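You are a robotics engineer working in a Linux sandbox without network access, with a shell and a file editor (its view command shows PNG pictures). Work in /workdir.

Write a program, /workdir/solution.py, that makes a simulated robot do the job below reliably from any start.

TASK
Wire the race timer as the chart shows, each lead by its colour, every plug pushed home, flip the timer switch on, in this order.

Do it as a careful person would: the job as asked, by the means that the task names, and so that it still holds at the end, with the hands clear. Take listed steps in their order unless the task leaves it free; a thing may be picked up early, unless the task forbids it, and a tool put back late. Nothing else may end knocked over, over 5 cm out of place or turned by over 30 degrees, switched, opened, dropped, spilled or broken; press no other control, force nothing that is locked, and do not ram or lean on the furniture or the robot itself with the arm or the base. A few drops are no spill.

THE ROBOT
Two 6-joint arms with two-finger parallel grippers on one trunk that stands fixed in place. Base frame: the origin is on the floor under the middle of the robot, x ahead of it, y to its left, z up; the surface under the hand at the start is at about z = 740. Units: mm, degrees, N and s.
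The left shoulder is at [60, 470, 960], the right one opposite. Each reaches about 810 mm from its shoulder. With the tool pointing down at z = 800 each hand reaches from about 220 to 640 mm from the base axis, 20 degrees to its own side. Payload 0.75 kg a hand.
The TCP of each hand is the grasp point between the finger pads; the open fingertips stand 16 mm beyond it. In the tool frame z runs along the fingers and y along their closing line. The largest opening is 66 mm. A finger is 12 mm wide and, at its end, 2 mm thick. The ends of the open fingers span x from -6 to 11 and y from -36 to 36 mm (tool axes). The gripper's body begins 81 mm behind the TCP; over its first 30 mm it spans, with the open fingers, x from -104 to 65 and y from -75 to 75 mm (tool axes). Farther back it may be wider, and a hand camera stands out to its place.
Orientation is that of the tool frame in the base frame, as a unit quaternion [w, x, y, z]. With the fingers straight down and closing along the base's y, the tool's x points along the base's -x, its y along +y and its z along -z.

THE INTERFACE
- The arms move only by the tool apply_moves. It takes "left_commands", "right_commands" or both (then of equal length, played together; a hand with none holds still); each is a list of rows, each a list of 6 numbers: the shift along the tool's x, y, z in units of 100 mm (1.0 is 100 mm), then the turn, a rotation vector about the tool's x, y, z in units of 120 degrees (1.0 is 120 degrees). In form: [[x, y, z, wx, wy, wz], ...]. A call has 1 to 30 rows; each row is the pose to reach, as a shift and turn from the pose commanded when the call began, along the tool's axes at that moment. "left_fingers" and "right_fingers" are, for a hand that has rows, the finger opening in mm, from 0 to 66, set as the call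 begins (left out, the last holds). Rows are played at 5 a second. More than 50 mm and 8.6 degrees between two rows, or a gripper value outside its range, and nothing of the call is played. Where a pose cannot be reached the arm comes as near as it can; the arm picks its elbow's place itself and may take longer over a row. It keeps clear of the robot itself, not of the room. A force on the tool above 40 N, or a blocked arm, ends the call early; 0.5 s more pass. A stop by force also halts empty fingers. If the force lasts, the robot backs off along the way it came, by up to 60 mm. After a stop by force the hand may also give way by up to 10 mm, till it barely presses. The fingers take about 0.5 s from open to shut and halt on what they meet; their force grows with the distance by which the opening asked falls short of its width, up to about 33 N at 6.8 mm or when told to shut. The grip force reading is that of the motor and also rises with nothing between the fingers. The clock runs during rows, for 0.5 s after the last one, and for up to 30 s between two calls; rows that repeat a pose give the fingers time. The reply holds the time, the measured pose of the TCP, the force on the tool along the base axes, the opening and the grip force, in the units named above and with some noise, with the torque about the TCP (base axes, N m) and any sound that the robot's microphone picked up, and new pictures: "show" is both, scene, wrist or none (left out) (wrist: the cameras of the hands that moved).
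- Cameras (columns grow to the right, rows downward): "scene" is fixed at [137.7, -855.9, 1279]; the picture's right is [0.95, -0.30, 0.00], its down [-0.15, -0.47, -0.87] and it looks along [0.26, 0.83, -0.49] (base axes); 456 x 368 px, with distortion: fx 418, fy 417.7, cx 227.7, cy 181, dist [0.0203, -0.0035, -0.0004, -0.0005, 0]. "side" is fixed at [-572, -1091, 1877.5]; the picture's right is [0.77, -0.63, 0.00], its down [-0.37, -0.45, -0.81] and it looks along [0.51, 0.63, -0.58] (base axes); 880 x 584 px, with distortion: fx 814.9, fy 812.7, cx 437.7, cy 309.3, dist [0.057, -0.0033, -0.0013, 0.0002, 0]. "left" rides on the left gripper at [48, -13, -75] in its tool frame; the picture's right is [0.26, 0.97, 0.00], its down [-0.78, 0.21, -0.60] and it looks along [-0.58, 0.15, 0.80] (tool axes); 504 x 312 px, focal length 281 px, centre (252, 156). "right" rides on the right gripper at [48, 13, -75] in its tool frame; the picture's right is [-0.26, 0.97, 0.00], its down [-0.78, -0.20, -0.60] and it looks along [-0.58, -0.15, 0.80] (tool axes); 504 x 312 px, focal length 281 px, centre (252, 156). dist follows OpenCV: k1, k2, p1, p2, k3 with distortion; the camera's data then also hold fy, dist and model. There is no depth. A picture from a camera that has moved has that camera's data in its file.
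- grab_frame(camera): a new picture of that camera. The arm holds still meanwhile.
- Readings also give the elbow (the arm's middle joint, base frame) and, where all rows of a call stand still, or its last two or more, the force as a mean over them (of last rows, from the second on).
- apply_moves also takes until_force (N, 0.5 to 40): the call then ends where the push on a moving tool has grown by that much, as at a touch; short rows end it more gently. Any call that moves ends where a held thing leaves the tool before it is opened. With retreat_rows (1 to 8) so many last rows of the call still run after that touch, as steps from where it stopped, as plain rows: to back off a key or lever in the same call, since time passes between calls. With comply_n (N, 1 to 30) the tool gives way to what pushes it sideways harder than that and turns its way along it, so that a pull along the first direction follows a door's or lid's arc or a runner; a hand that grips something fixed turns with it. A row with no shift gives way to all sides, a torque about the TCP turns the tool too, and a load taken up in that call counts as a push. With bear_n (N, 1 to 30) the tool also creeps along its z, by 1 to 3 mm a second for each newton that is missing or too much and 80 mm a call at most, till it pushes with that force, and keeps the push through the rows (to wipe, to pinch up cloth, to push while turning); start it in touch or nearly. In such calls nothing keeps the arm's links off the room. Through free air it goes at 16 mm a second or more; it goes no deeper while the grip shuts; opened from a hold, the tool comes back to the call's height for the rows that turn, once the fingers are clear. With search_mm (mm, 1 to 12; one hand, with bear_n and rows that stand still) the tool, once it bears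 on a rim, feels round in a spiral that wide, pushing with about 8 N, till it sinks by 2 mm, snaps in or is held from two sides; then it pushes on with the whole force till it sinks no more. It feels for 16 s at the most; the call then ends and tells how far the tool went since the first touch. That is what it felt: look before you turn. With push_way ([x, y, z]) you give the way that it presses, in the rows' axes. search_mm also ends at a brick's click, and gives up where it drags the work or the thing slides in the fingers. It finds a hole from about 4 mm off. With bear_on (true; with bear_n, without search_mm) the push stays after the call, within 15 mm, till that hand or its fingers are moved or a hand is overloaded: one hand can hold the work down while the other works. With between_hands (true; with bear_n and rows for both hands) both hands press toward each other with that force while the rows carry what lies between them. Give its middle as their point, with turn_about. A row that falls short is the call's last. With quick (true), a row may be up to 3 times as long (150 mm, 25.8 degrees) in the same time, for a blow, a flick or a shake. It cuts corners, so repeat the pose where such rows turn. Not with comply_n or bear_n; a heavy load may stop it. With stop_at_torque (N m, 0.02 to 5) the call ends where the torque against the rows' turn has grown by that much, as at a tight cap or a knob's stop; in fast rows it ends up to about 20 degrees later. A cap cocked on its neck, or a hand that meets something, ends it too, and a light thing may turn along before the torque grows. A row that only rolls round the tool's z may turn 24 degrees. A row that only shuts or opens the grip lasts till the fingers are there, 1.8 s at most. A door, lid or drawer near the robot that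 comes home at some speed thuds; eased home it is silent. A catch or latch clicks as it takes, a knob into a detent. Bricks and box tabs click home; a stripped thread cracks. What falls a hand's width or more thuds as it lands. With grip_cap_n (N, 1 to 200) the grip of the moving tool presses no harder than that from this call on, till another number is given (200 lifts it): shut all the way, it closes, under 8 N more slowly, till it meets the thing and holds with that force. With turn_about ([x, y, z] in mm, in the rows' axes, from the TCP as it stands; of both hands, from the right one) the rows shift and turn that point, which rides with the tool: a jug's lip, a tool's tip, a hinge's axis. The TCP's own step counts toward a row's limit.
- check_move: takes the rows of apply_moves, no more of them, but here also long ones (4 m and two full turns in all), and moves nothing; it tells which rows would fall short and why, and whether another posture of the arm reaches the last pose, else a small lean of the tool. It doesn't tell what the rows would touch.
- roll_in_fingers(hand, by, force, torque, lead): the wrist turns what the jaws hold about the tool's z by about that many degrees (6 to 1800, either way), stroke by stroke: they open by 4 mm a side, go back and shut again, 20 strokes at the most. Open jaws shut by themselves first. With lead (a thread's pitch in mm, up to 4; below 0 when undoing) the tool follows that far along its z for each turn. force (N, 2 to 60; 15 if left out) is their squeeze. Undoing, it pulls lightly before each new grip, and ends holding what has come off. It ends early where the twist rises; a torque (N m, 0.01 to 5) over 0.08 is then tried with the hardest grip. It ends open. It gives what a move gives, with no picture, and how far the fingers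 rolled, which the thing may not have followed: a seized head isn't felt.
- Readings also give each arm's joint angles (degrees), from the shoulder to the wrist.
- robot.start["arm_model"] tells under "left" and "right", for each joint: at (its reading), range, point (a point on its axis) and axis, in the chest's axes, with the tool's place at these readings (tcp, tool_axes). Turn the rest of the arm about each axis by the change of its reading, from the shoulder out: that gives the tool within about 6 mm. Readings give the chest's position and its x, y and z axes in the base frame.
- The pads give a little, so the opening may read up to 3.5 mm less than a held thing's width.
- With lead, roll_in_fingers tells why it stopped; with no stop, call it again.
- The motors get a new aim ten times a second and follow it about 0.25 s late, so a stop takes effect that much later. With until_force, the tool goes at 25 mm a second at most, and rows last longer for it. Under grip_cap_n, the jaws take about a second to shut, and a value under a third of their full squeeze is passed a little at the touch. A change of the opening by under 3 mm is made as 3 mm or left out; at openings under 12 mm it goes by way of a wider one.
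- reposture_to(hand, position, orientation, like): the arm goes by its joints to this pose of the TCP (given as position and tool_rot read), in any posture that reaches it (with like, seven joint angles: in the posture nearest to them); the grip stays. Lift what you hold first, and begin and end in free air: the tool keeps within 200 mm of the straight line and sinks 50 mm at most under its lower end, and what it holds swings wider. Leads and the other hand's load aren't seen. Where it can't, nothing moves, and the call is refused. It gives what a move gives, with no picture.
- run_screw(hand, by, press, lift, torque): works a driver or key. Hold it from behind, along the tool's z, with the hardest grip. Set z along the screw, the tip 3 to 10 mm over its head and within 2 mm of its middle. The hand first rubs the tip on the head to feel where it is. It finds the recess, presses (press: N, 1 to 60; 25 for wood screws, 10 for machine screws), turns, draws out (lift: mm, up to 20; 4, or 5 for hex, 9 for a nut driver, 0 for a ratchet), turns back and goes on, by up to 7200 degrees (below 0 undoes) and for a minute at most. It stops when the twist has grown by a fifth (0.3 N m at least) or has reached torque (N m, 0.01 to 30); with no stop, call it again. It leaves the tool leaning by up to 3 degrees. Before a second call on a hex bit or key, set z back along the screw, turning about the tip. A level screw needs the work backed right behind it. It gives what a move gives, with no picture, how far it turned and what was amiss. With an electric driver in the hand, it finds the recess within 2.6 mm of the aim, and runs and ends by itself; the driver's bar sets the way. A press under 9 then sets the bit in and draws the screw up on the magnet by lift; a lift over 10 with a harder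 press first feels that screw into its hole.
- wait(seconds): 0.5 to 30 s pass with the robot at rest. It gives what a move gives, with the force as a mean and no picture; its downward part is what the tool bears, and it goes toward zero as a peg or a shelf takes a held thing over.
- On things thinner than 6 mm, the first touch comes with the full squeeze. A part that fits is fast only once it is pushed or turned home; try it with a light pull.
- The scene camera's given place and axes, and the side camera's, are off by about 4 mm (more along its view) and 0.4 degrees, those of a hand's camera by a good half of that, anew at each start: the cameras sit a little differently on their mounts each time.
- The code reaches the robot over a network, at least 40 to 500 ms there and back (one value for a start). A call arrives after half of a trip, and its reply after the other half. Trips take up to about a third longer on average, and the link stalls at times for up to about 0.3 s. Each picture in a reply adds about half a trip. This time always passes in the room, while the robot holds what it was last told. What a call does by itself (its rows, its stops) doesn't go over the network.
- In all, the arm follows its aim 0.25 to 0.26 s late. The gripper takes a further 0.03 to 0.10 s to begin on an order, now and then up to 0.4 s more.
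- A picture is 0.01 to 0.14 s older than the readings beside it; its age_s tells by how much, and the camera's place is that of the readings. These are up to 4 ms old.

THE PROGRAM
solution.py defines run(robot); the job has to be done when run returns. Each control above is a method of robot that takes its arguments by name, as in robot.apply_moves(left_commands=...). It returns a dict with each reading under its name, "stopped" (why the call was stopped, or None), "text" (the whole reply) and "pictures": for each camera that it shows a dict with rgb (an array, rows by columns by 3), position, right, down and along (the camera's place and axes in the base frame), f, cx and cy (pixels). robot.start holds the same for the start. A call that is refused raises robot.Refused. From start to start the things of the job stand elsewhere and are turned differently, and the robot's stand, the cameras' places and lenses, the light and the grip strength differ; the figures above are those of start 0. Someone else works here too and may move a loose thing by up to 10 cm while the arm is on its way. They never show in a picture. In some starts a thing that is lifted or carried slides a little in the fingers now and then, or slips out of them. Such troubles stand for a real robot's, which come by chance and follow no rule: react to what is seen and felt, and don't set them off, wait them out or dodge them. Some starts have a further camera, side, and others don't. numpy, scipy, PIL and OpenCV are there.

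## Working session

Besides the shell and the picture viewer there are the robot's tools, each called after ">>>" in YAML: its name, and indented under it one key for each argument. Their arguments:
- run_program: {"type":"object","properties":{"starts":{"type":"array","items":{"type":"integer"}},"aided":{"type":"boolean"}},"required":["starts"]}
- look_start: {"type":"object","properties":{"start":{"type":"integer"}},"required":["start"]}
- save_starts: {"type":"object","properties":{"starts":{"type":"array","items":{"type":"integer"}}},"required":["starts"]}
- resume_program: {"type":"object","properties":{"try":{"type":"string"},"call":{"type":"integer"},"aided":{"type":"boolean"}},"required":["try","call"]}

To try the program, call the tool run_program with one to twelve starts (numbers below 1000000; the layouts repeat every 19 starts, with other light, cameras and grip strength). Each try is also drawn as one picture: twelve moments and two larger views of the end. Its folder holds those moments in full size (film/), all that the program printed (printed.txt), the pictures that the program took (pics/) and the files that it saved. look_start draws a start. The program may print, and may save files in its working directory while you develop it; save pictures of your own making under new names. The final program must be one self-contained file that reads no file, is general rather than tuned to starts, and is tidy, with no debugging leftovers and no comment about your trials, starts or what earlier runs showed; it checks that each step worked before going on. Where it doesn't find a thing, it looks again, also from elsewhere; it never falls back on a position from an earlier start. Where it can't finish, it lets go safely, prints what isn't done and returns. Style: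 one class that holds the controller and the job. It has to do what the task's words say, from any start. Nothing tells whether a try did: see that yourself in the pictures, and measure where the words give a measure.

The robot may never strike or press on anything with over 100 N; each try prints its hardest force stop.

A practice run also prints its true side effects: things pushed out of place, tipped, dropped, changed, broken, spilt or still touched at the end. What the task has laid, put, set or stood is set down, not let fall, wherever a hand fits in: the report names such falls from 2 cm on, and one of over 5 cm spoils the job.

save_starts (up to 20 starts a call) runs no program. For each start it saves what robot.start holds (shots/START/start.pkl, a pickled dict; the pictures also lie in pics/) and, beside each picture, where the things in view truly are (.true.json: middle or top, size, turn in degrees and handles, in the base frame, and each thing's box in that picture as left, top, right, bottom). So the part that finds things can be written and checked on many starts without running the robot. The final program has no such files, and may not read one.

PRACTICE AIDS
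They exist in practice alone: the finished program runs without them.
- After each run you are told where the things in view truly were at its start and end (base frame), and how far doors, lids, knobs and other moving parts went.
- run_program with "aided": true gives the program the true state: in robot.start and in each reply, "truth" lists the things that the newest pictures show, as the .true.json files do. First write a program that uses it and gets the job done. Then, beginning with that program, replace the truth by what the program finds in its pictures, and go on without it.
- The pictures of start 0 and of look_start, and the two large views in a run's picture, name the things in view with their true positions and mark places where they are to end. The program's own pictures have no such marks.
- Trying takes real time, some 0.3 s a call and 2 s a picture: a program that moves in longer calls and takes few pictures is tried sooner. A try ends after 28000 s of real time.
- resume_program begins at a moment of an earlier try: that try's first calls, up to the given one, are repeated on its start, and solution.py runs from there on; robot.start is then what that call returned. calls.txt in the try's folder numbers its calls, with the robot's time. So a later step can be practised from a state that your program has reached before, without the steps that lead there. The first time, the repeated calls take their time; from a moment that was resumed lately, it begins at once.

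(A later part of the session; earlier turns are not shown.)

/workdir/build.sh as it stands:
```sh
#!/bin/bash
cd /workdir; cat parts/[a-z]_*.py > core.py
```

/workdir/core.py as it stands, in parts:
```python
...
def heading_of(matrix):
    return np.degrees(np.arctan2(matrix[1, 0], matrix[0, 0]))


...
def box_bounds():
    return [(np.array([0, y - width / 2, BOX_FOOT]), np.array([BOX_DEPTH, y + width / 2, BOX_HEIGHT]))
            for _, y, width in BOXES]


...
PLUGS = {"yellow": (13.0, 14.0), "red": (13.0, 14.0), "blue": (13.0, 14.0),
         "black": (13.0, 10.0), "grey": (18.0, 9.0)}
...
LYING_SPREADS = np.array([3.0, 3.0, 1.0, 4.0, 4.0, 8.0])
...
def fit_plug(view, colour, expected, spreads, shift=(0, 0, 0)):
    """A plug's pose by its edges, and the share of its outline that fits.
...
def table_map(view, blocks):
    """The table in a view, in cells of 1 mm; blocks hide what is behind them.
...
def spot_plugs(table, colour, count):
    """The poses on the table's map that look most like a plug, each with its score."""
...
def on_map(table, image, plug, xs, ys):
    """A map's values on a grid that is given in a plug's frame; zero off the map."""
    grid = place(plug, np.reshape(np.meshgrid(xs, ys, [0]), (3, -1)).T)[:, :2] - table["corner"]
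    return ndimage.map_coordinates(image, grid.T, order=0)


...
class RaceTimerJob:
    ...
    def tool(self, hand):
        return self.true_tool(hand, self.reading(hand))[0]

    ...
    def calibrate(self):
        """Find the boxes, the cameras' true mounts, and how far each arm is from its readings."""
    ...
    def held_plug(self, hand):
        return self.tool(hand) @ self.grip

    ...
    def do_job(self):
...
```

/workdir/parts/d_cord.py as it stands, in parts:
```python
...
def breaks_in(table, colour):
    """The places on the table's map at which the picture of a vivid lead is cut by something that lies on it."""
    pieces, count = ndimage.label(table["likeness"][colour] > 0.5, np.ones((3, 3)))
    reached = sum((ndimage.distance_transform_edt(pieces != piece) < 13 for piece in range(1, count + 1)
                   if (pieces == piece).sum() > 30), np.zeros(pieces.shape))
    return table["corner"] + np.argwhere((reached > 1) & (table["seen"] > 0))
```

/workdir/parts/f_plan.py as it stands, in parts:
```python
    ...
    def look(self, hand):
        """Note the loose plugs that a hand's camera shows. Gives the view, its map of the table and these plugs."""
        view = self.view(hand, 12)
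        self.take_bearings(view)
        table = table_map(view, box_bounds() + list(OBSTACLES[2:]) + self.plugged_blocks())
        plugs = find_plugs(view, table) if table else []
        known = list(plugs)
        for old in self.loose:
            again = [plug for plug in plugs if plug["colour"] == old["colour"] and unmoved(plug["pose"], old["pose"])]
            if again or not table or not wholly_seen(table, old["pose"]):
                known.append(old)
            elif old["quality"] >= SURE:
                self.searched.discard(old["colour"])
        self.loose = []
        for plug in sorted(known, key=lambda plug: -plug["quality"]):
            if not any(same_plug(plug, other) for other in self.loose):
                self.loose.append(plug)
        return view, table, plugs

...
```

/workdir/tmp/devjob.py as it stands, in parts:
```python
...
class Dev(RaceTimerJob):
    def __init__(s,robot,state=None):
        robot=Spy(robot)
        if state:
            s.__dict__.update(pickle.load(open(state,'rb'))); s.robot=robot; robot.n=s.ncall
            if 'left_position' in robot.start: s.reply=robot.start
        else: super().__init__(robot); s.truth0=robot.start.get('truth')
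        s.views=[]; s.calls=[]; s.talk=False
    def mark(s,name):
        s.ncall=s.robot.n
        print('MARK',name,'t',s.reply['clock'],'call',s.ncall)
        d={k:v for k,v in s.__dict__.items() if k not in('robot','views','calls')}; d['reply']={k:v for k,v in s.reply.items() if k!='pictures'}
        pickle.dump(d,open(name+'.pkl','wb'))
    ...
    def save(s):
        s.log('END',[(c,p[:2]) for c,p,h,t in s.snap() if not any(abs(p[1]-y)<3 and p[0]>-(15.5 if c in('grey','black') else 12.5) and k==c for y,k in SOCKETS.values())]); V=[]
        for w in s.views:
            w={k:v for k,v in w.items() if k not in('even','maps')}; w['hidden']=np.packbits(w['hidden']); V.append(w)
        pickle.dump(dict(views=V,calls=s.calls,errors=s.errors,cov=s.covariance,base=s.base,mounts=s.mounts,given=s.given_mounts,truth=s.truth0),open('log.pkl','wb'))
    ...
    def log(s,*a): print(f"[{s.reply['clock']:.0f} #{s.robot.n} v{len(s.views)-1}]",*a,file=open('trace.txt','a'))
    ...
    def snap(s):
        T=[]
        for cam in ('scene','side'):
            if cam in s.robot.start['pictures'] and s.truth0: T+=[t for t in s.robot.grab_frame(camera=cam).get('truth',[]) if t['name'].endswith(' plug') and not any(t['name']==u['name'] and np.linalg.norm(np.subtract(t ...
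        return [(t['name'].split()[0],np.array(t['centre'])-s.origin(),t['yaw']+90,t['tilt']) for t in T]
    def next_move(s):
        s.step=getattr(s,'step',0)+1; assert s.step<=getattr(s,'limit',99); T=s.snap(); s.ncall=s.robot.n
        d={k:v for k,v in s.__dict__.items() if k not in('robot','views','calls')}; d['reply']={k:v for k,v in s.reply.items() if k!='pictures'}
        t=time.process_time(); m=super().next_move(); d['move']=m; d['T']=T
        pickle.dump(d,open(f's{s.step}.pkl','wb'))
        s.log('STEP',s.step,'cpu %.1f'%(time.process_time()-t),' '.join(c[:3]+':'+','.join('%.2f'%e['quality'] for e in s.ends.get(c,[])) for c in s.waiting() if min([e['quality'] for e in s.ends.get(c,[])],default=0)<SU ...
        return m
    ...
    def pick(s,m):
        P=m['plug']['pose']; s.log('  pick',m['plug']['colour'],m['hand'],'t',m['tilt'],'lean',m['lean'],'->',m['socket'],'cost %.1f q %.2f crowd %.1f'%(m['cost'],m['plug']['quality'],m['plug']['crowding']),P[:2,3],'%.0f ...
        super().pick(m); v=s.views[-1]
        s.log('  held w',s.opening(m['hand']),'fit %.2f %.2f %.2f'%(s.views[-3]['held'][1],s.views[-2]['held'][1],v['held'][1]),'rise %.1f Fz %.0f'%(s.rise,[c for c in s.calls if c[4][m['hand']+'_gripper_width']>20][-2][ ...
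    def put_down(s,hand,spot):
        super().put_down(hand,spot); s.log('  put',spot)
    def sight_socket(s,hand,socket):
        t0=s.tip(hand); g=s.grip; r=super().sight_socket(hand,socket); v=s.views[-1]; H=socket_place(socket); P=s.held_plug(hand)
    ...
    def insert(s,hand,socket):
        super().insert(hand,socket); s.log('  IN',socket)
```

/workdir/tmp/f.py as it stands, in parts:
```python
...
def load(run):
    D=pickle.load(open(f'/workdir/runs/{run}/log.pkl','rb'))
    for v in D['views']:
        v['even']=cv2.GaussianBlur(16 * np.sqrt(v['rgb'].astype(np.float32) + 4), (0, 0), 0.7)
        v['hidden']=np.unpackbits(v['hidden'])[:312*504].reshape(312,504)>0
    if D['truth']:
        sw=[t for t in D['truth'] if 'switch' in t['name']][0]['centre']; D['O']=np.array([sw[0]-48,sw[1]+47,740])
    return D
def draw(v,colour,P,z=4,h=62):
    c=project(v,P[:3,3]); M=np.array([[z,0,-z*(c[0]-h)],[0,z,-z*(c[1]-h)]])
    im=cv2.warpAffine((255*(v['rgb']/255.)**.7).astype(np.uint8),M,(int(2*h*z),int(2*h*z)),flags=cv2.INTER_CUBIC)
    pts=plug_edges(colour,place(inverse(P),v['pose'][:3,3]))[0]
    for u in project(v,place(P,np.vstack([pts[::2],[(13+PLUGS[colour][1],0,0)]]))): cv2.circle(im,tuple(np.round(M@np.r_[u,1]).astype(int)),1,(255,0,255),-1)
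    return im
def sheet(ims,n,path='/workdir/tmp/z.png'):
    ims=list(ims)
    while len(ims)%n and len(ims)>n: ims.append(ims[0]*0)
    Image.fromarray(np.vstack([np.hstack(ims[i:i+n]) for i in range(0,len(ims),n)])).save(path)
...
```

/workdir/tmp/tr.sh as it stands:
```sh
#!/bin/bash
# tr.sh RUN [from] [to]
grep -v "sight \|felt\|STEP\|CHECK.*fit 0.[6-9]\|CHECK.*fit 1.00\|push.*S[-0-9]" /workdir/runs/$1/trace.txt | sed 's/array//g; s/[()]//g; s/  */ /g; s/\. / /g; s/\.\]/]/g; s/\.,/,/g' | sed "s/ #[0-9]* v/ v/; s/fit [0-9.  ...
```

View /workdir/tmp/z.png

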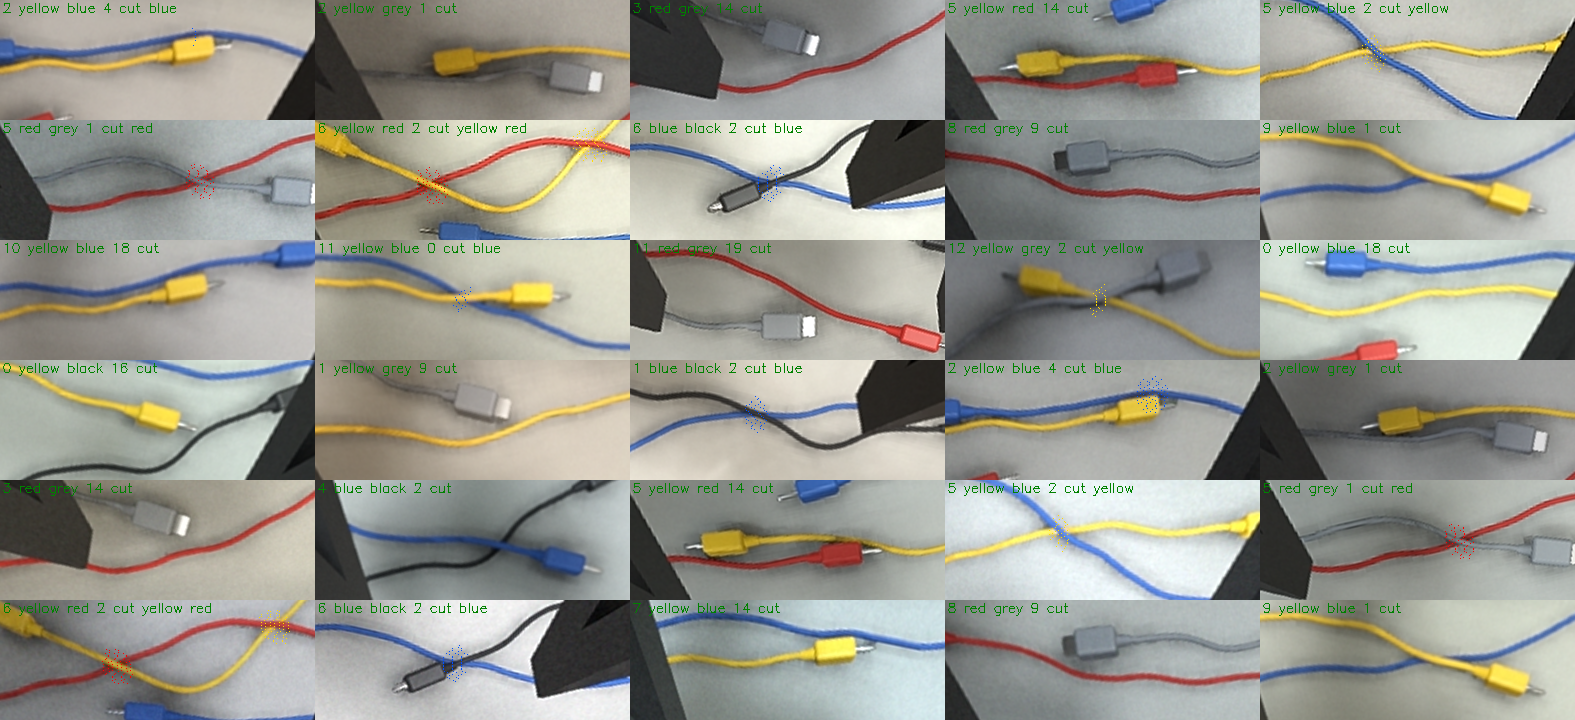

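```bash
cd /workdir; sed -i 's/distance_transform_edt(pieces != piece) < 13/distance_transform_edt(pieces != piece) < 22/' parts/d_cord.py; ./build.sh; cd tmp; export OMP_NUM_THREADS=1 OPENBLAS_NUM_THREADS=1; cat > t29.py <<'E'
from f import *
D=load(sys.argv[1]); ims=[]
for i in map(int,sys.argv[2].split(',')):
    v=D['views'][i]; T=table_map(v,box_bounds())
    if not T: continue
    for c in ('grey','black'):
        for P,sc in spot_plugs(T,c,4):
            Q,fit=fit_plug(v,c,P,LYING_SPREADS); like=[on_map(T,T['likeness'][k],Q,np.arange(-8,9),np.arange(-4,5)).mean() for k in('grey','black')]
            print(i,v['tag'],c,Q[:2,3],'%.0f'%heading_of(Q),'sc %.2f fit %.2f'%(sc,fit),np.round(like,2).tolist())
            im=draw(v,c,Q,2.5,50); cv2.putText(im,f"{i} {c}",(2,12),0,.45,(0,255,0)); ims.append(im)
sheet(ims,6)
E
python t29.py 020_start58 0,8,9,10,126,127,128,130,131,135,139,142 2>&1 | tail -30
```

```text
128 look black [-22.2 -36.6] 12 sc 0.83 fit 0.60 [0.05000000074505806, 0.949999988079071]
128 look black [-63.7 -64.9] -149 sc 0.75 fit 0.49 [0.33000001311302185, 0.5]
130 pick grey [-57.2 139.4] 170 sc 0.70 fit 0.28 [0.6299999952316284, 0.23999999463558197]
130 pick black [-88.8 153.1] -92 sc 0.86 fit 0.73 [0.0, 1.0]
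130 pick black [-91.8 131.5] -86 sc 0.71 fit 0.37 [0.10000000149011612, 0.6000000238418579]
130 pick black [-55.2 152. ] 15 sc 0.64 fit 0.35 [0.9900000095367432, 0.5199999809265137]
130 pick black [-90.4 170.8] 103 sc 0.60 fit 0.42 [0.14000000059604645, 0.5799999833106995]
131 look grey [-49.5 157.4] -103 sc 0.97 fit 0.86 [0.8899999856948853, 0.0]
131 look grey [-14.4 250.6] -90 sc 0.75 fit 0.64 [0.9300000071525574, 0.09000000357627869]
131 look grey [-14.7 273.5] 87 sc 0.67 fit 0.60 [0.9300000071525574, 0.0]
131 look grey [ 14.6 119.8] 174 sc 0.62 fit 0.52 [0.6200000047683716, 0.5099999904632568]
131 look black [-87.8 151.2] 86 sc 0.99 fit 0.99 [0.0, 1.0]
131 look black [ 40.5 113.9] 4 sc 0.83 fit 0.84 [0.07999999821186066, 1.0]
131 look black [ 14.3 115.2] 165 sc 0.80 fit 0.42 [0.20999999344348907, 0.8899999856948853]
131 look black [-62.6  85.5] 172 sc 0.75 fit 0.64 [0.1899999976158142, 0.5299999713897705]
135 look grey [-46.7 -40.3] 13 sc 0.61 fit 0.58 [0.5699999928474426, 0.6800000071525574]
135 look black [-51.9 -53.6] -125 sc 0.74 fit 0.68 [0.0, 0.75]
135 look black [-86.3  99. ] 148 sc 0.66 fit 0.23 [0.14000000059604645, 0.5199999809265137]
135 look black [-35.2 -40.9] 46 sc 0.61 fit 0.73 [0.4300000071525574, 0.5400000214576721]
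139 look grey [-49.6 157.1] -103 sc 0.97 fit 0.93 [0.8999999761581421, 0.0]
139 look grey [-14.6 258.7] -88 sc 0.69 fit 0.71 [0.9800000190734863, 0.0]
139 look grey [-14.8 281. ] 89 sc 0.67 fit 0.41 [0.7400000095367432, 0.0]
139 look grey [ 20.7 130.5] 175 sc 0.64 fit 0.39 [0.18000000715255737, 0.0]
139 look black [-86.3 148.9] 81 sc 1.00 fit 1.00 [0.0, 1.0]
139 look black [ 40.3 113.4] 2 sc 0.83 fit 0.71 [0.029999999329447746, 1.0]
139 look black [  9.9 112.5] -178 sc 0.78 fit 0.46 [0.10000000149011612, 0.9100000262260437]
139 look black [-94.5 127.7] -104 sc 0.72 fit 0.53 [0.23999999463558197, 0.3100000023841858]
142 look grey [ -17.9 -302.5] -19 sc 0.63 fit 0.53 [0.7400000095367432, 0.14000000059604645]
142 look black [-125.1 -137.6] 86 sc 0.68 fit 0.50 [0.5899999737739563, 0.6700000166893005]
142 look black [-125.4 -168.3] -90 sc 0.62 fit 0.60 [0.10000000149011612, 0.5899999737739563]
```

View /workdir/tmp/z.png

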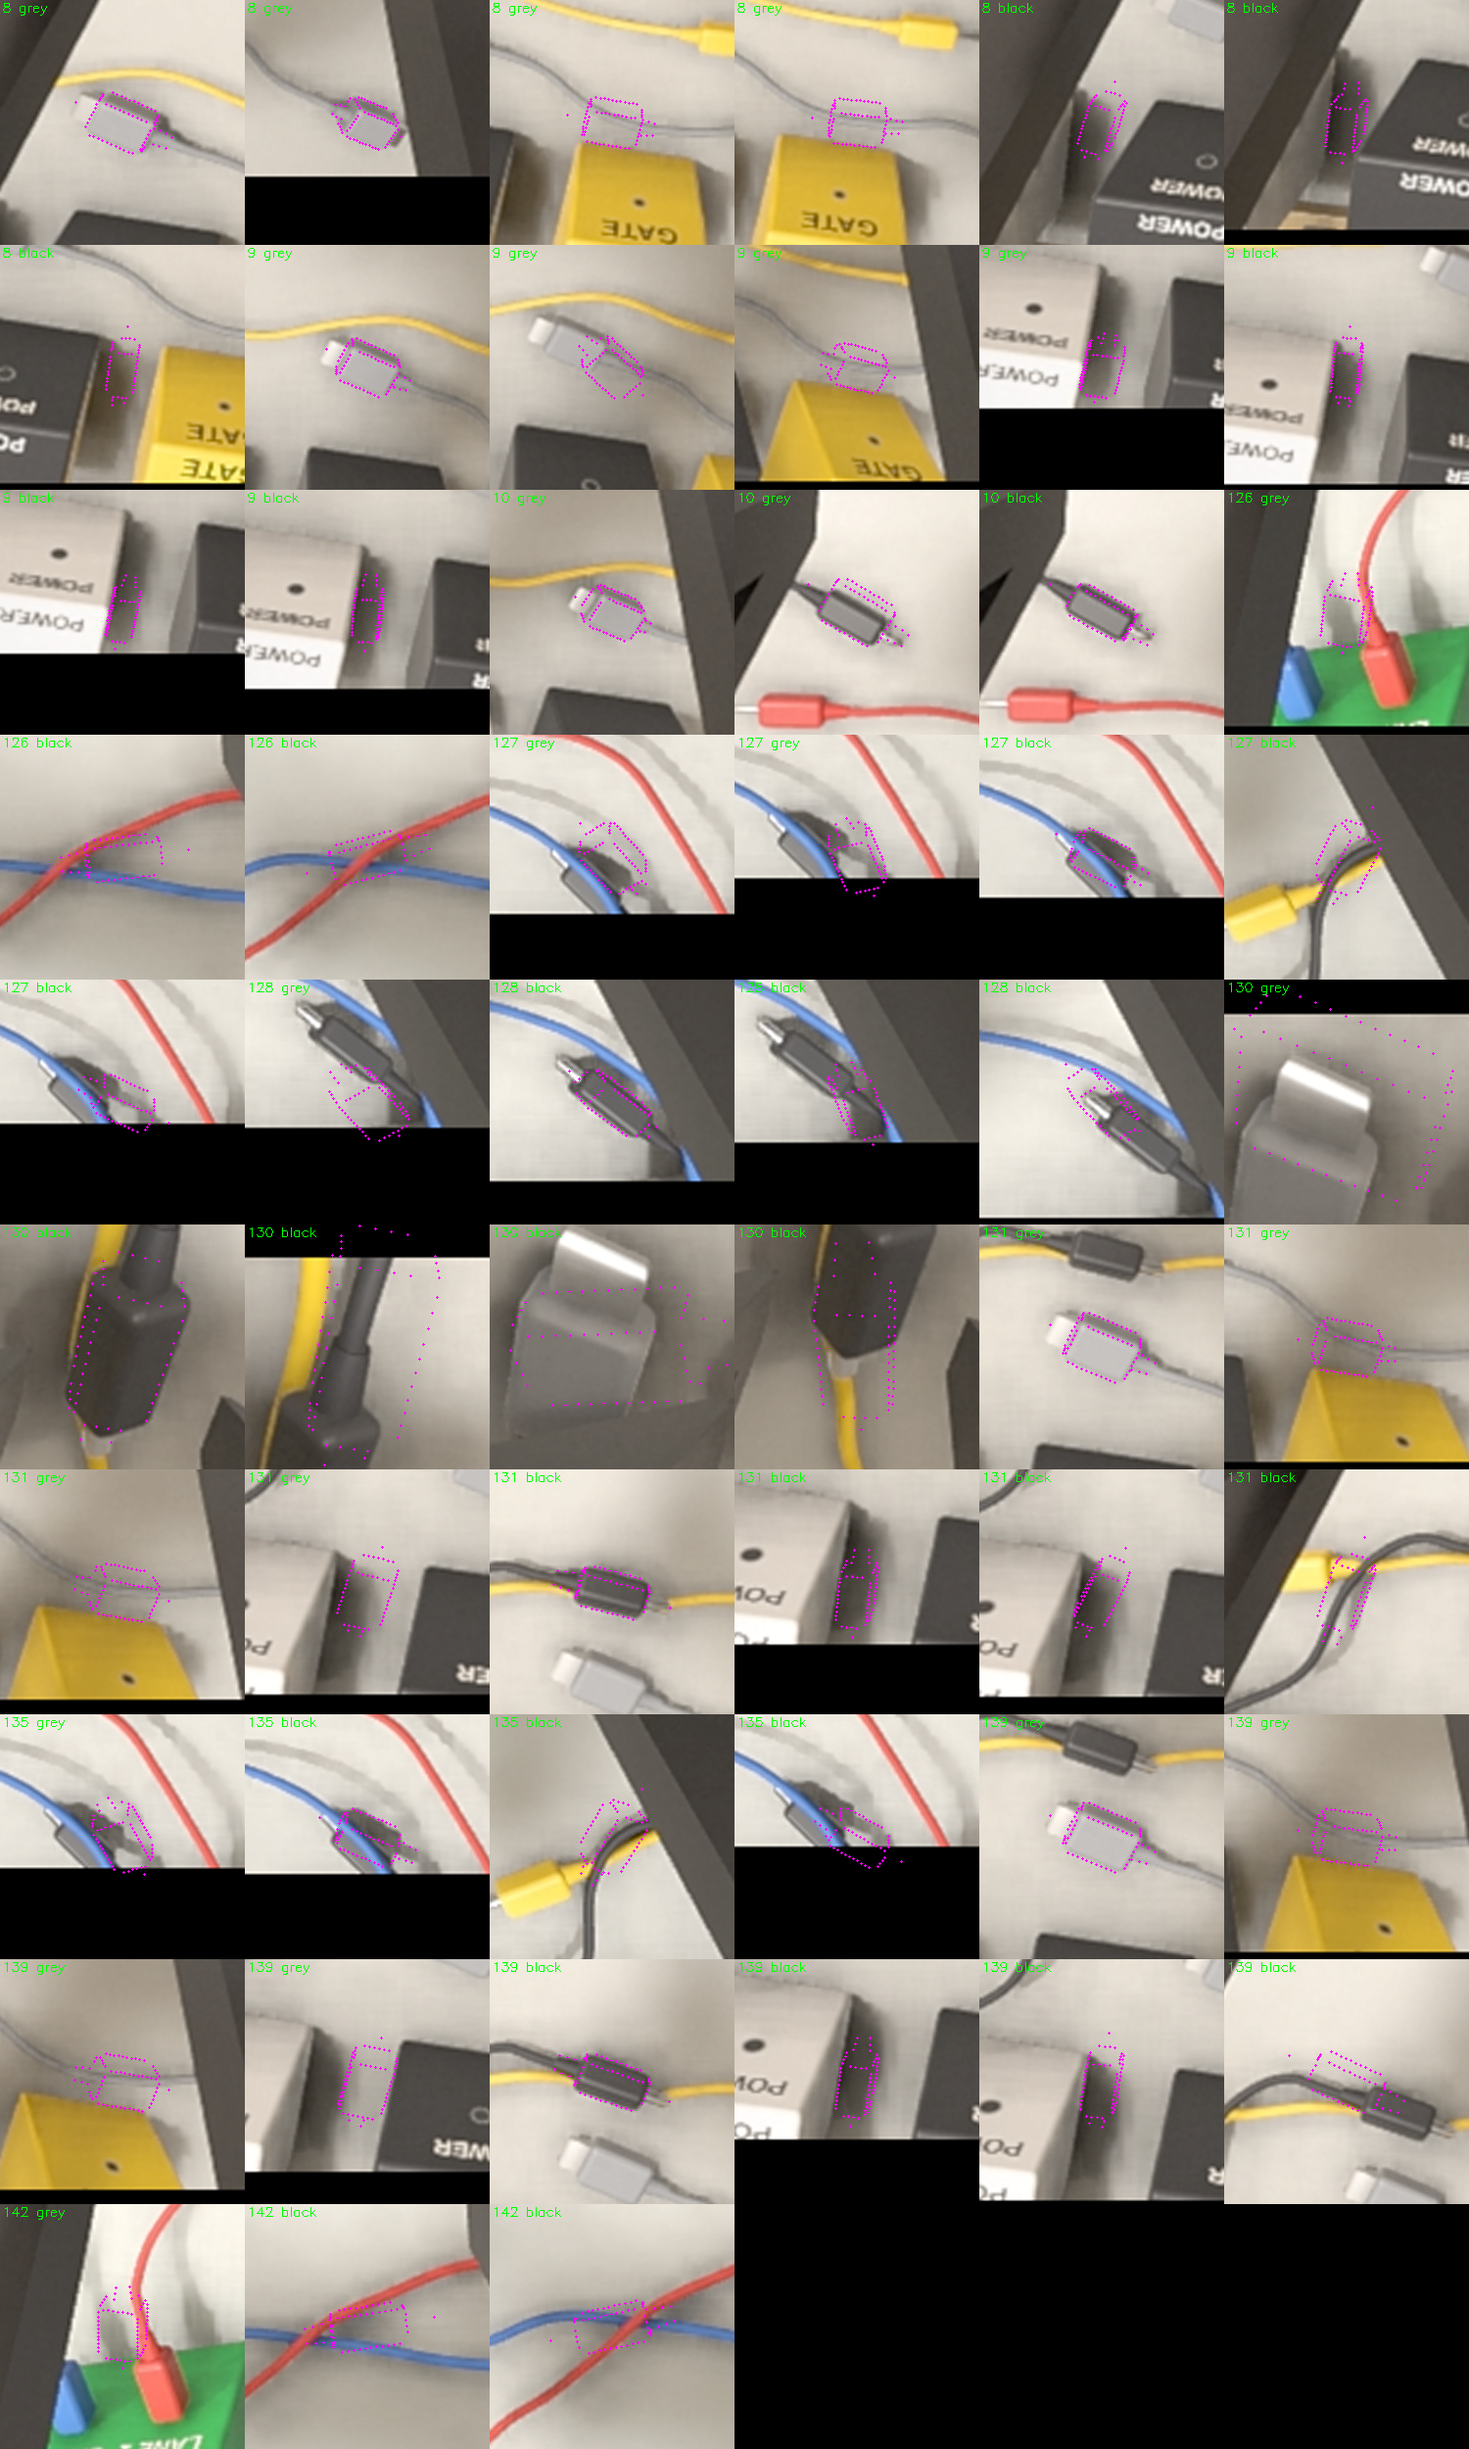

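```bash
cd /workdir; sed -i 's/table_map(view, box_bounds() + list(OBSTACLES\[2:\]) + self.plugged_blocks())/table_map(view, list(OBSTACLES) + self.plugged_blocks())/' parts/f_plan.py; ./build.sh; python3 - <<'E'
p='/workdir/tmp/devjob.py'; s=open(p).read()
s=s.replace("            s.__dict__.update(pickle.load(open(state,'rb')));","            s.cut={}; s.moved_at=dict.fromkeys(PLUGS,0.); s.layings=dict.fromkeys(PLUGS,0); s.refuge=None\n            s.__dict__.update(pickle.load(open(state,'rb')));")
s=s.replace("assert s.step<=getattr(s,'limit',99);","assert s.step<=getattr(s,'limit',99) and s.reply['clock']<getattr(s,'cap',1700);")
s=s.replace("""'->',m['socket'],'cost""","""'->',m['lane'] if m['lane'] is not None else '',m['socket'] or '','cost""")
s=s.replace("""        super().put_down(hand,spot); s.log('  put',spot)
""","""        c=s.held; super().put_down(hand,spot); s.log('  put',[(p[:2],round(h)) for k,p,h,t in s.snap() if k==c])
    def hoist(s,hand,cord):
        s.T0=s.snap(); super().hoist(hand,cord); s.report('hoist')
    def lay(s,hand,lane):
        super().lay(hand,lane); s.report('lay')
    def report(s,tag):
        T=s.snap(); moved=[(k,p[:2],'%.0f'%min(np.linalg.norm(p-q) for c,q,_,_ in s.T0 if c==k)) for k,p,h,t in T if k!=s.held and min([np.linalg.norm(p-q) for c,q,_,_ in s.T0 if c==k],default=0)>12]; s.T0=T; P=s.held_plug(s.hand)
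        s.log('   '+tag,P[:3,3],'%.0f'%heading_of(P),'far',[(p,round(h),t) for k,p,h,t in T if k==s.held and np.linalg.norm(p-P[:3,3])>30],*(['MOVED',moved] if moved else []))
    def renewed_aim(s,hand):
        s.log('  SHORT',re.findall(r'out of reach.*',s.reply['text'])[0][40:130],s.tool(hand)[:3,3]); return super().renewed_aim(hand)
""")
s=s.replace("""s.log('STEP',s.step,'cpu %.1f'%(time.process_time()-t),""","""s.log('STEP',s.step,'cpu %.1f'%(time.process_time()-t),{'/'.join(sorted(k)):v for k,v in s.cut.items()} if s.step<3 else '',""")
open(p,'w').write(s)
E
cat > solution.py <<'E'
import sys; sys.path.insert(0,'/workdir/tmp')
from devjob import *
def run(robot):
    j=Dev(robot,'/workdir/runs/020_start57/s1.pkl'); j.limit=5
    try: j.do_job()
    finally: j.save()
E
```

```text
(no output)
```

>>> resume_program:
  try: "020_start57"
  call: 43
  aided: true

```text
start 57: the program crashed; ended at 77 s after 1 calls; force stops 0; side effects: none; picture: runs/023_start57/film.png
truly, at the start (base frame, mm): red lead middle [329.0, 181.0, 743.0]; red plug middle [295.0, 392.0, 746.0], turned 9.0 degrees; red plug middle [363.0, -31.0, 746.0], turned -171.0 degrees; black lead middle [333.0, -224.0, 743.0]; black plug middle [285.0, -96.0, 746.0], turned 20.0 degrees; black plug middle [381.0, -352.0, 746.0], turned -160.0 degrees; grey lead middle [387.0, 379.0, 743.0]; grey plug middle [346.0, 509.0, 746.0], turned 18.0 degrees; grey plug middle [428.0, 249.0, 746.0], turned -162.0 degrees; blue lead middle [414.0, -219.0, 743.0]; blue plug middle [422.0, -5.0, 746.0], turned -2.0 degrees; blue plug middle [405.0, -432.0, 746.0], turned 179.0 degrees; yellow lead middle [399.0, -70.0, 743.0]; yellow plug middle [409.0, 128.0, 746.0],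 turned -2.0 degrees; yellow plug middle [366.0, -265.0, 746.0], turned 164.0 degrees; timer switch middle [528.0, -12.0, 816.0], slid to 0.0 (shut 0.0, open 15.0)
truly, at the end (base frame, mm): red lead middle [329.0, 181.0, 743.0]; red plug middle [295.0, 392.0, 746.0], turned 9.0 degrees; red plug middle [363.0, -31.0, 746.0], turned -171.0 degrees; black lead middle [333.0, -224.0, 743.0]; black plug middle [285.0, -96.0, 746.0], turned 20.0 degrees; black plug middle [381.0, -352.0, 746.0], turned -160.0 degrees; grey lead middle [387.0, 379.0, 743.0]; grey plug middle [346.0, 509.0, 746.0], turned 18.0 degrees; grey plug middle [428.0, 249.0, 746.0], turned -162.0 degrees; blue lead middle [414.0, -219.0, 743.0]; blue plug middle [422.0, -5.0, 746.0], turned -2.0 degrees; blue plug middle [405.0, -432.0, 746.0], turned 179.0 degrees; yellow lead middle [399.0, -70.0, 743.0]; yellow plug middle [409.0, 128.0, 746.0], turned -2.0 degrees; yellow plug middle [366.0, -265.0, 746.0], turned 164.0 degrees; timer switch middle [528.0, -12.0, 816.0], slid to 0.0 (shut 0.0, open 15.0)
truly, parts that move: timer switch slides from 0 (shut) to 15 (open) mm: 0 at the start, 0 to 0 on the way, 0 at the end
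Traceback (most recent call last):
  File "solution.py", line 5, in run
    try: j.do_job()
         ~~~~~~~~^^
  File "/workdir/core.py", line 1933, in do_job
    if self.attempt(self.calibrate):
       ~~~~~~~~~~~~^^^^^^^^^^^^^^^^
  File "/workdir/tmp/devjob.py", line 66, in attempt
    return super().attempt(f,*a)
           ~~~~~~~~~~~~~~~^^^^^^
  File "/workdir/core.py", line 1818, in attempt
    step(*details)
    ~~~~^^^^^^^^^^
  File "/workdir/tmp/devjob.py", line 64, in f
    try: step(*a)
         ~~~~^^^^
  File "/workdir/core.py", line 1255, in calibrate
    views[hand].update(hidden=finger_mask(hand, 66, views[hand]["hidden"].shape, 8), worth=0.4)
    ~~~~~^^^^^^
KeyError: 'left'
```

```bash
cd /workdir; python3 - <<'E'
p='/workdir/tmp/devjob.py'; s=open(p).read()
s=s.replace("    def mark(s,name):","    def calibrate(s):\n        if not hasattr(s,'step'): super().calibrate()\n    def mark(s,name):")
open(p,'w').write(s)
E
```

```text
(no output)
```

>>> resume_program:
  try: "020_start57"
  call: 43
  aided: true

```text
start 57: the program crashed; ended at 335 s after 130 calls; force stops 0; side effects: none; picture: runs/024_start57/film.png
truly, at the start (base frame, mm): red lead middle [329.0, 181.0, 743.0]; red plug middle [295.0, 392.0, 746.0], turned 9.0 degrees; red plug middle [363.0, -31.0, 746.0], turned -171.0 degrees; black lead middle [333.0, -224.0, 743.0]; black plug middle [285.0, -96.0, 746.0], turned 20.0 degrees; black plug middle [381.0, -352.0, 746.0], turned -160.0 degrees; grey lead middle [387.0, 379.0, 743.0]; grey plug middle [346.0, 509.0, 746.0], turned 18.0 degrees; grey plug middle [428.0, 249.0, 746.0], turned -162.0 degrees; blue lead middle [414.0, -219.0, 743.0]; blue plug middle [422.0, -5.0, 746.0], turned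 -2.0 degrees; blue plug middle [405.0, -432.0, 746.0], turned 179.0 degrees; yellow lead middle [399.0, -70.0, 743.0]; yellow plug middle [409.0, 128.0, 746.0], turned -2.0 degrees; yellow plug middle [366.0, -265.0, 746.0], turned 164.0 degrees; timer switch middle [528.0, -12.0, 816.0], slid to 0.0 (shut 0.0, open 15.0)
truly, at the end (base frame, mm): red lead middle [350.0, 206.0, 743.0]; red plug middle [288.0, 22.0, 747.0], turned 148.0 degrees; red plug middle [263.0, 371.0, 746.0], turned 63.0 degrees; black lead middle [525.0, -484.0, 744.0]; black plug middle [661.0, -488.0, 747.0], turned -91.0 degrees; black plug middle [388.0, -483.0, 746.0], turned 92.0 degrees; grey lead middle [387.0, 379.0, 743.0]; grey plug middle [346.0, 509.0, 746.0], turned 18.0 degrees; grey plug middle [428.0, 249.0, 746.0], turned -162.0 degrees; blue lead middle [360.0, -151.0, 750.0]; blue plug middle [469.0, -5.0, 780.0], turned -89.0 degrees; blue plug middle [358.0, -357.0, 746.0], turned -170.0 degrees; yellow lead middle [474.0, 571.0, 743.0]; yellow plug middle [668.0, 575.0, 747.0], turned -100.0 degrees; yellow plug middle [282.0, 523.0, 746.0], turned 108.0 degrees; timer switch middle [528.0, -12.0, 816.0], slid to 0.0 (shut 0.0, open 15.0)
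truly, parts that move: timer switch slides from 0 (shut) to 15 (open) mm: 0 at the start, 0 to 0 on the way, 0 at the end
Traceback (most recent call last):
  File "solution.py", line 5, in run
    try: j.do_job()
         ~~~~~~~~^^
  File "/workdir/core.py", line 1935, in do_job
    self.wire()
    ~~~~~~~~~^^
  File "/workdir/core.py", line 1832, in wire
    move = self.next_move()
  File "/workdir/tmp/devjob.py", line 58, in next_move
    s.step=getattr(s,'step',0)+1; assert s.step<=getattr(s,'limit',99) and s.reply['clock']<getattr(s,'cap',1700); T=s.snap(); s.ncall=s.robot.n
                                         ^^^^^^^^^^^^^^^^^^^^^^^^^^^^^^^^^^^^^^^^^^^^^^^^^^^^^^^^^^^^^^^^^^^^^^^^
AssertionError
```

```bash
cd /workdir; tmp/tr.sh 024_start57; grep STEP runs/024_start57/trace.txt; python3 -c "
from PIL import Image
im=Image.open('runs/024_start57/film.png'); print(im.size)"; ls runs/024_start57/film
```

```text
[80 v0] pick red left t 14 -> [-195 -10 -90] cost 4.9 q 0.96 crowd 0.0 [-183 354.5] 98
[101 v3] held w 11.8 rise -1.9 Fz 11 grip [2.1 0.1 0.4] truth [-185, 354, 65], 9.0, 90
[107 v3] hoist [-151 142.8 464.6] 0 far [[-229, 194, 71], 173, 5]
[118 v3] lay [-194.2 -10.9 65.4] -90 far [[-214, 330, 6], 147, 90]
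[127 v3] put [[-192, -13], 239, [-217, 336], 153]
[140 v7] pick yellow left t 20 -> [180 550 0] cost 8.2 q 0.97 crowd 0.0 [-70.4 90 ] 89
[159 v10] held w 11.8 rise 0.6 Fz 8 grip [ 1.3 -0.7 0.5] truth [-69, 92, 63], -2.0, 90
[164 v10] hoist [-93.6 -8.5 463.3] -12 far [[-138, -98, 98], 174, 22]
[177 v10] lay [179 545.8 60 ] -0 far [[-185, 492, 6], 198, 90]
[186 v10] put [[188, 540], -10, [-198, 488], 198]
[211 v16] pick black right t 14 -> [ 180 -530 0] cost 15.6 q 0.98 crowd 0.0 [-193.6 -130.9] 111
[232 v19] held w 11.8 rise -1.8 Fz 0 grip [ 0.3 -0.3 0.2] truth [-195, -131, 64], 21.0, 90
[237 v19] hoist [-146.8 -262.8 373.9] 111 far [[-121, -307, 140], -67, 9]
[249 v19] lay [ 177.8 -525.5 57.2] -0 far [[ -87, -517, 6], 176, 90]
[258 v19] put [[ 181, -523], -1, [ -92, -518], 182]
[262 v21] pick blue right t 20 -> [-120 -30 90] timer lane 2 cost 1.1 q 0.97 crowd 0.0 [-57.5 -42.6] 88
[280 v24] held w 11.8 rise -0.6 Fz 5 grip [-0.6 -0.1 0.8] truth [-62, -41, 62], 0.0, 91
[286 v24] hoist [ -77.7 -256.7 463.9] 89 far [[ -65, -402, 79], -87, 11]
[296 v24] lay [-120.1 -27 65.3] 90 far [[-111, -422, 6], -72, 90]
[328 v26] push 2.9 10:6.31.4,-8 14:8.10.5,-18 18:13.2S-0.7,-16 
[331 v26] IN timer lane 2
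[334 v27] END ['red', [-192, -13], 'red', [-217, 336], 'black', [ 181, -523], 'black', [ -92, -518], 'grey', [-134, 474], 'grey', [-52, 214], 'blue', [-122, -392], 'yellow', [188, 540], 'yel
[80 #46 v0] STEP 2 cpu 2.7 {'blue/yellow': []} 
[140 #77 v7] STEP 3 cpu 1.7  
[211 #113 v16] STEP 4 cpu 1.4  
[262 #140 v21] STEP 5 cpu 0.5  
(1280, 1000)
00_77s.png
01_93s.png
02_107s.png
03_123s.png
04_140s.png
05_159s.png
06_192s.png
07_215s.png
08_244s.png
09_272s.png
10_305s.png
11_335s.png
```

```bash
cd /workdir; ls; ls parts tmp runs; wc -l parts/*; cat build.sh
```

```text
__pycache__
build.sh
core.py
old
parts
pics
runs
shots
solution.py
start0
tmp
parts:
a_geo.py
b_see.py
c_plug.py
d_cord.py
e_ctl.py
f_plan.py
g_job.py

runs:
002_start0
003_start0
003_start1
003_start7
004_start0
005_start0
006_start0
007_start0
007_start5
008_start0
009_start0
010_start0
011_start0
012_start0
013_start0
014_start0
014_start1
014_start13
015_start21
015_start22
015_start24
015_start27
015_start30
015_start31
015_start37
016_start0
016_start21
016_start3
017_start0
017_start21
017_start3
017_start5
018_start3
019_start40
019_start41
019_start42
019_start43
019_start44
019_start46
019_start47
019_start48
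019_start49
019_start50
020_start57
020_start58
020_start59
020_start60
020_start61
020_start62
020_start63
020_start64
020_start65
020_start66
021_start57
022_start0
023_start57
024_start57

tmp:
__pycache__
a.py
b.py
ba.py
c.py
crop.py
d.py
dets_019_start40.pkl
dets_019_start41.pkl
dets_019_start43.pkl
dets_019_start46.pkl
dets_019_start47.pkl
dets_019_start48.pkl
dets_019_start49.pkl
dets_019_start50.pkl
dev.py
devjob.py
drags.pkl
e.py
f.py
fit.py
g.py
g2.py
geo.py
h.py
i.py
j.py
kin.py
lay.py
m.png
mont.py
plot.py
res.pkl
res2.pkl
rod.py
roll.sh
rows.pkl
s1.txt
s2.txt
sheet.py
sheet0.png
sheet12.png
sheet18.png
sheet6.png
sim.py
t1.py
t10.py
t11.py
t12.py
t13.py
t14.py
t15.py
t16.py
t17.py
t18.py
t19.py
t2.py
t20.py
t21.py
t22.py
t23.py
t24.py
t25.py
t26.py
t27.py
t28.py
t29.py
t3.py
t4.py
t5.py
t6.py
t7.py
t8.py
t9.py
tr.py
tr.sh
v.py
views.pkl
z.png
z1.png
zoom.py
   205 parts/a_geo.py
   338 parts/b_see.py
   225 parts/c_plug.py
   162 parts/d_cord.py
   352 parts/e_ctl.py
   277 parts/f_plan.py
   386 parts/g_job.py
  1945 total
#!/bin/bash
cd /workdir; cat parts/[a-z]_*.py > core.py
```

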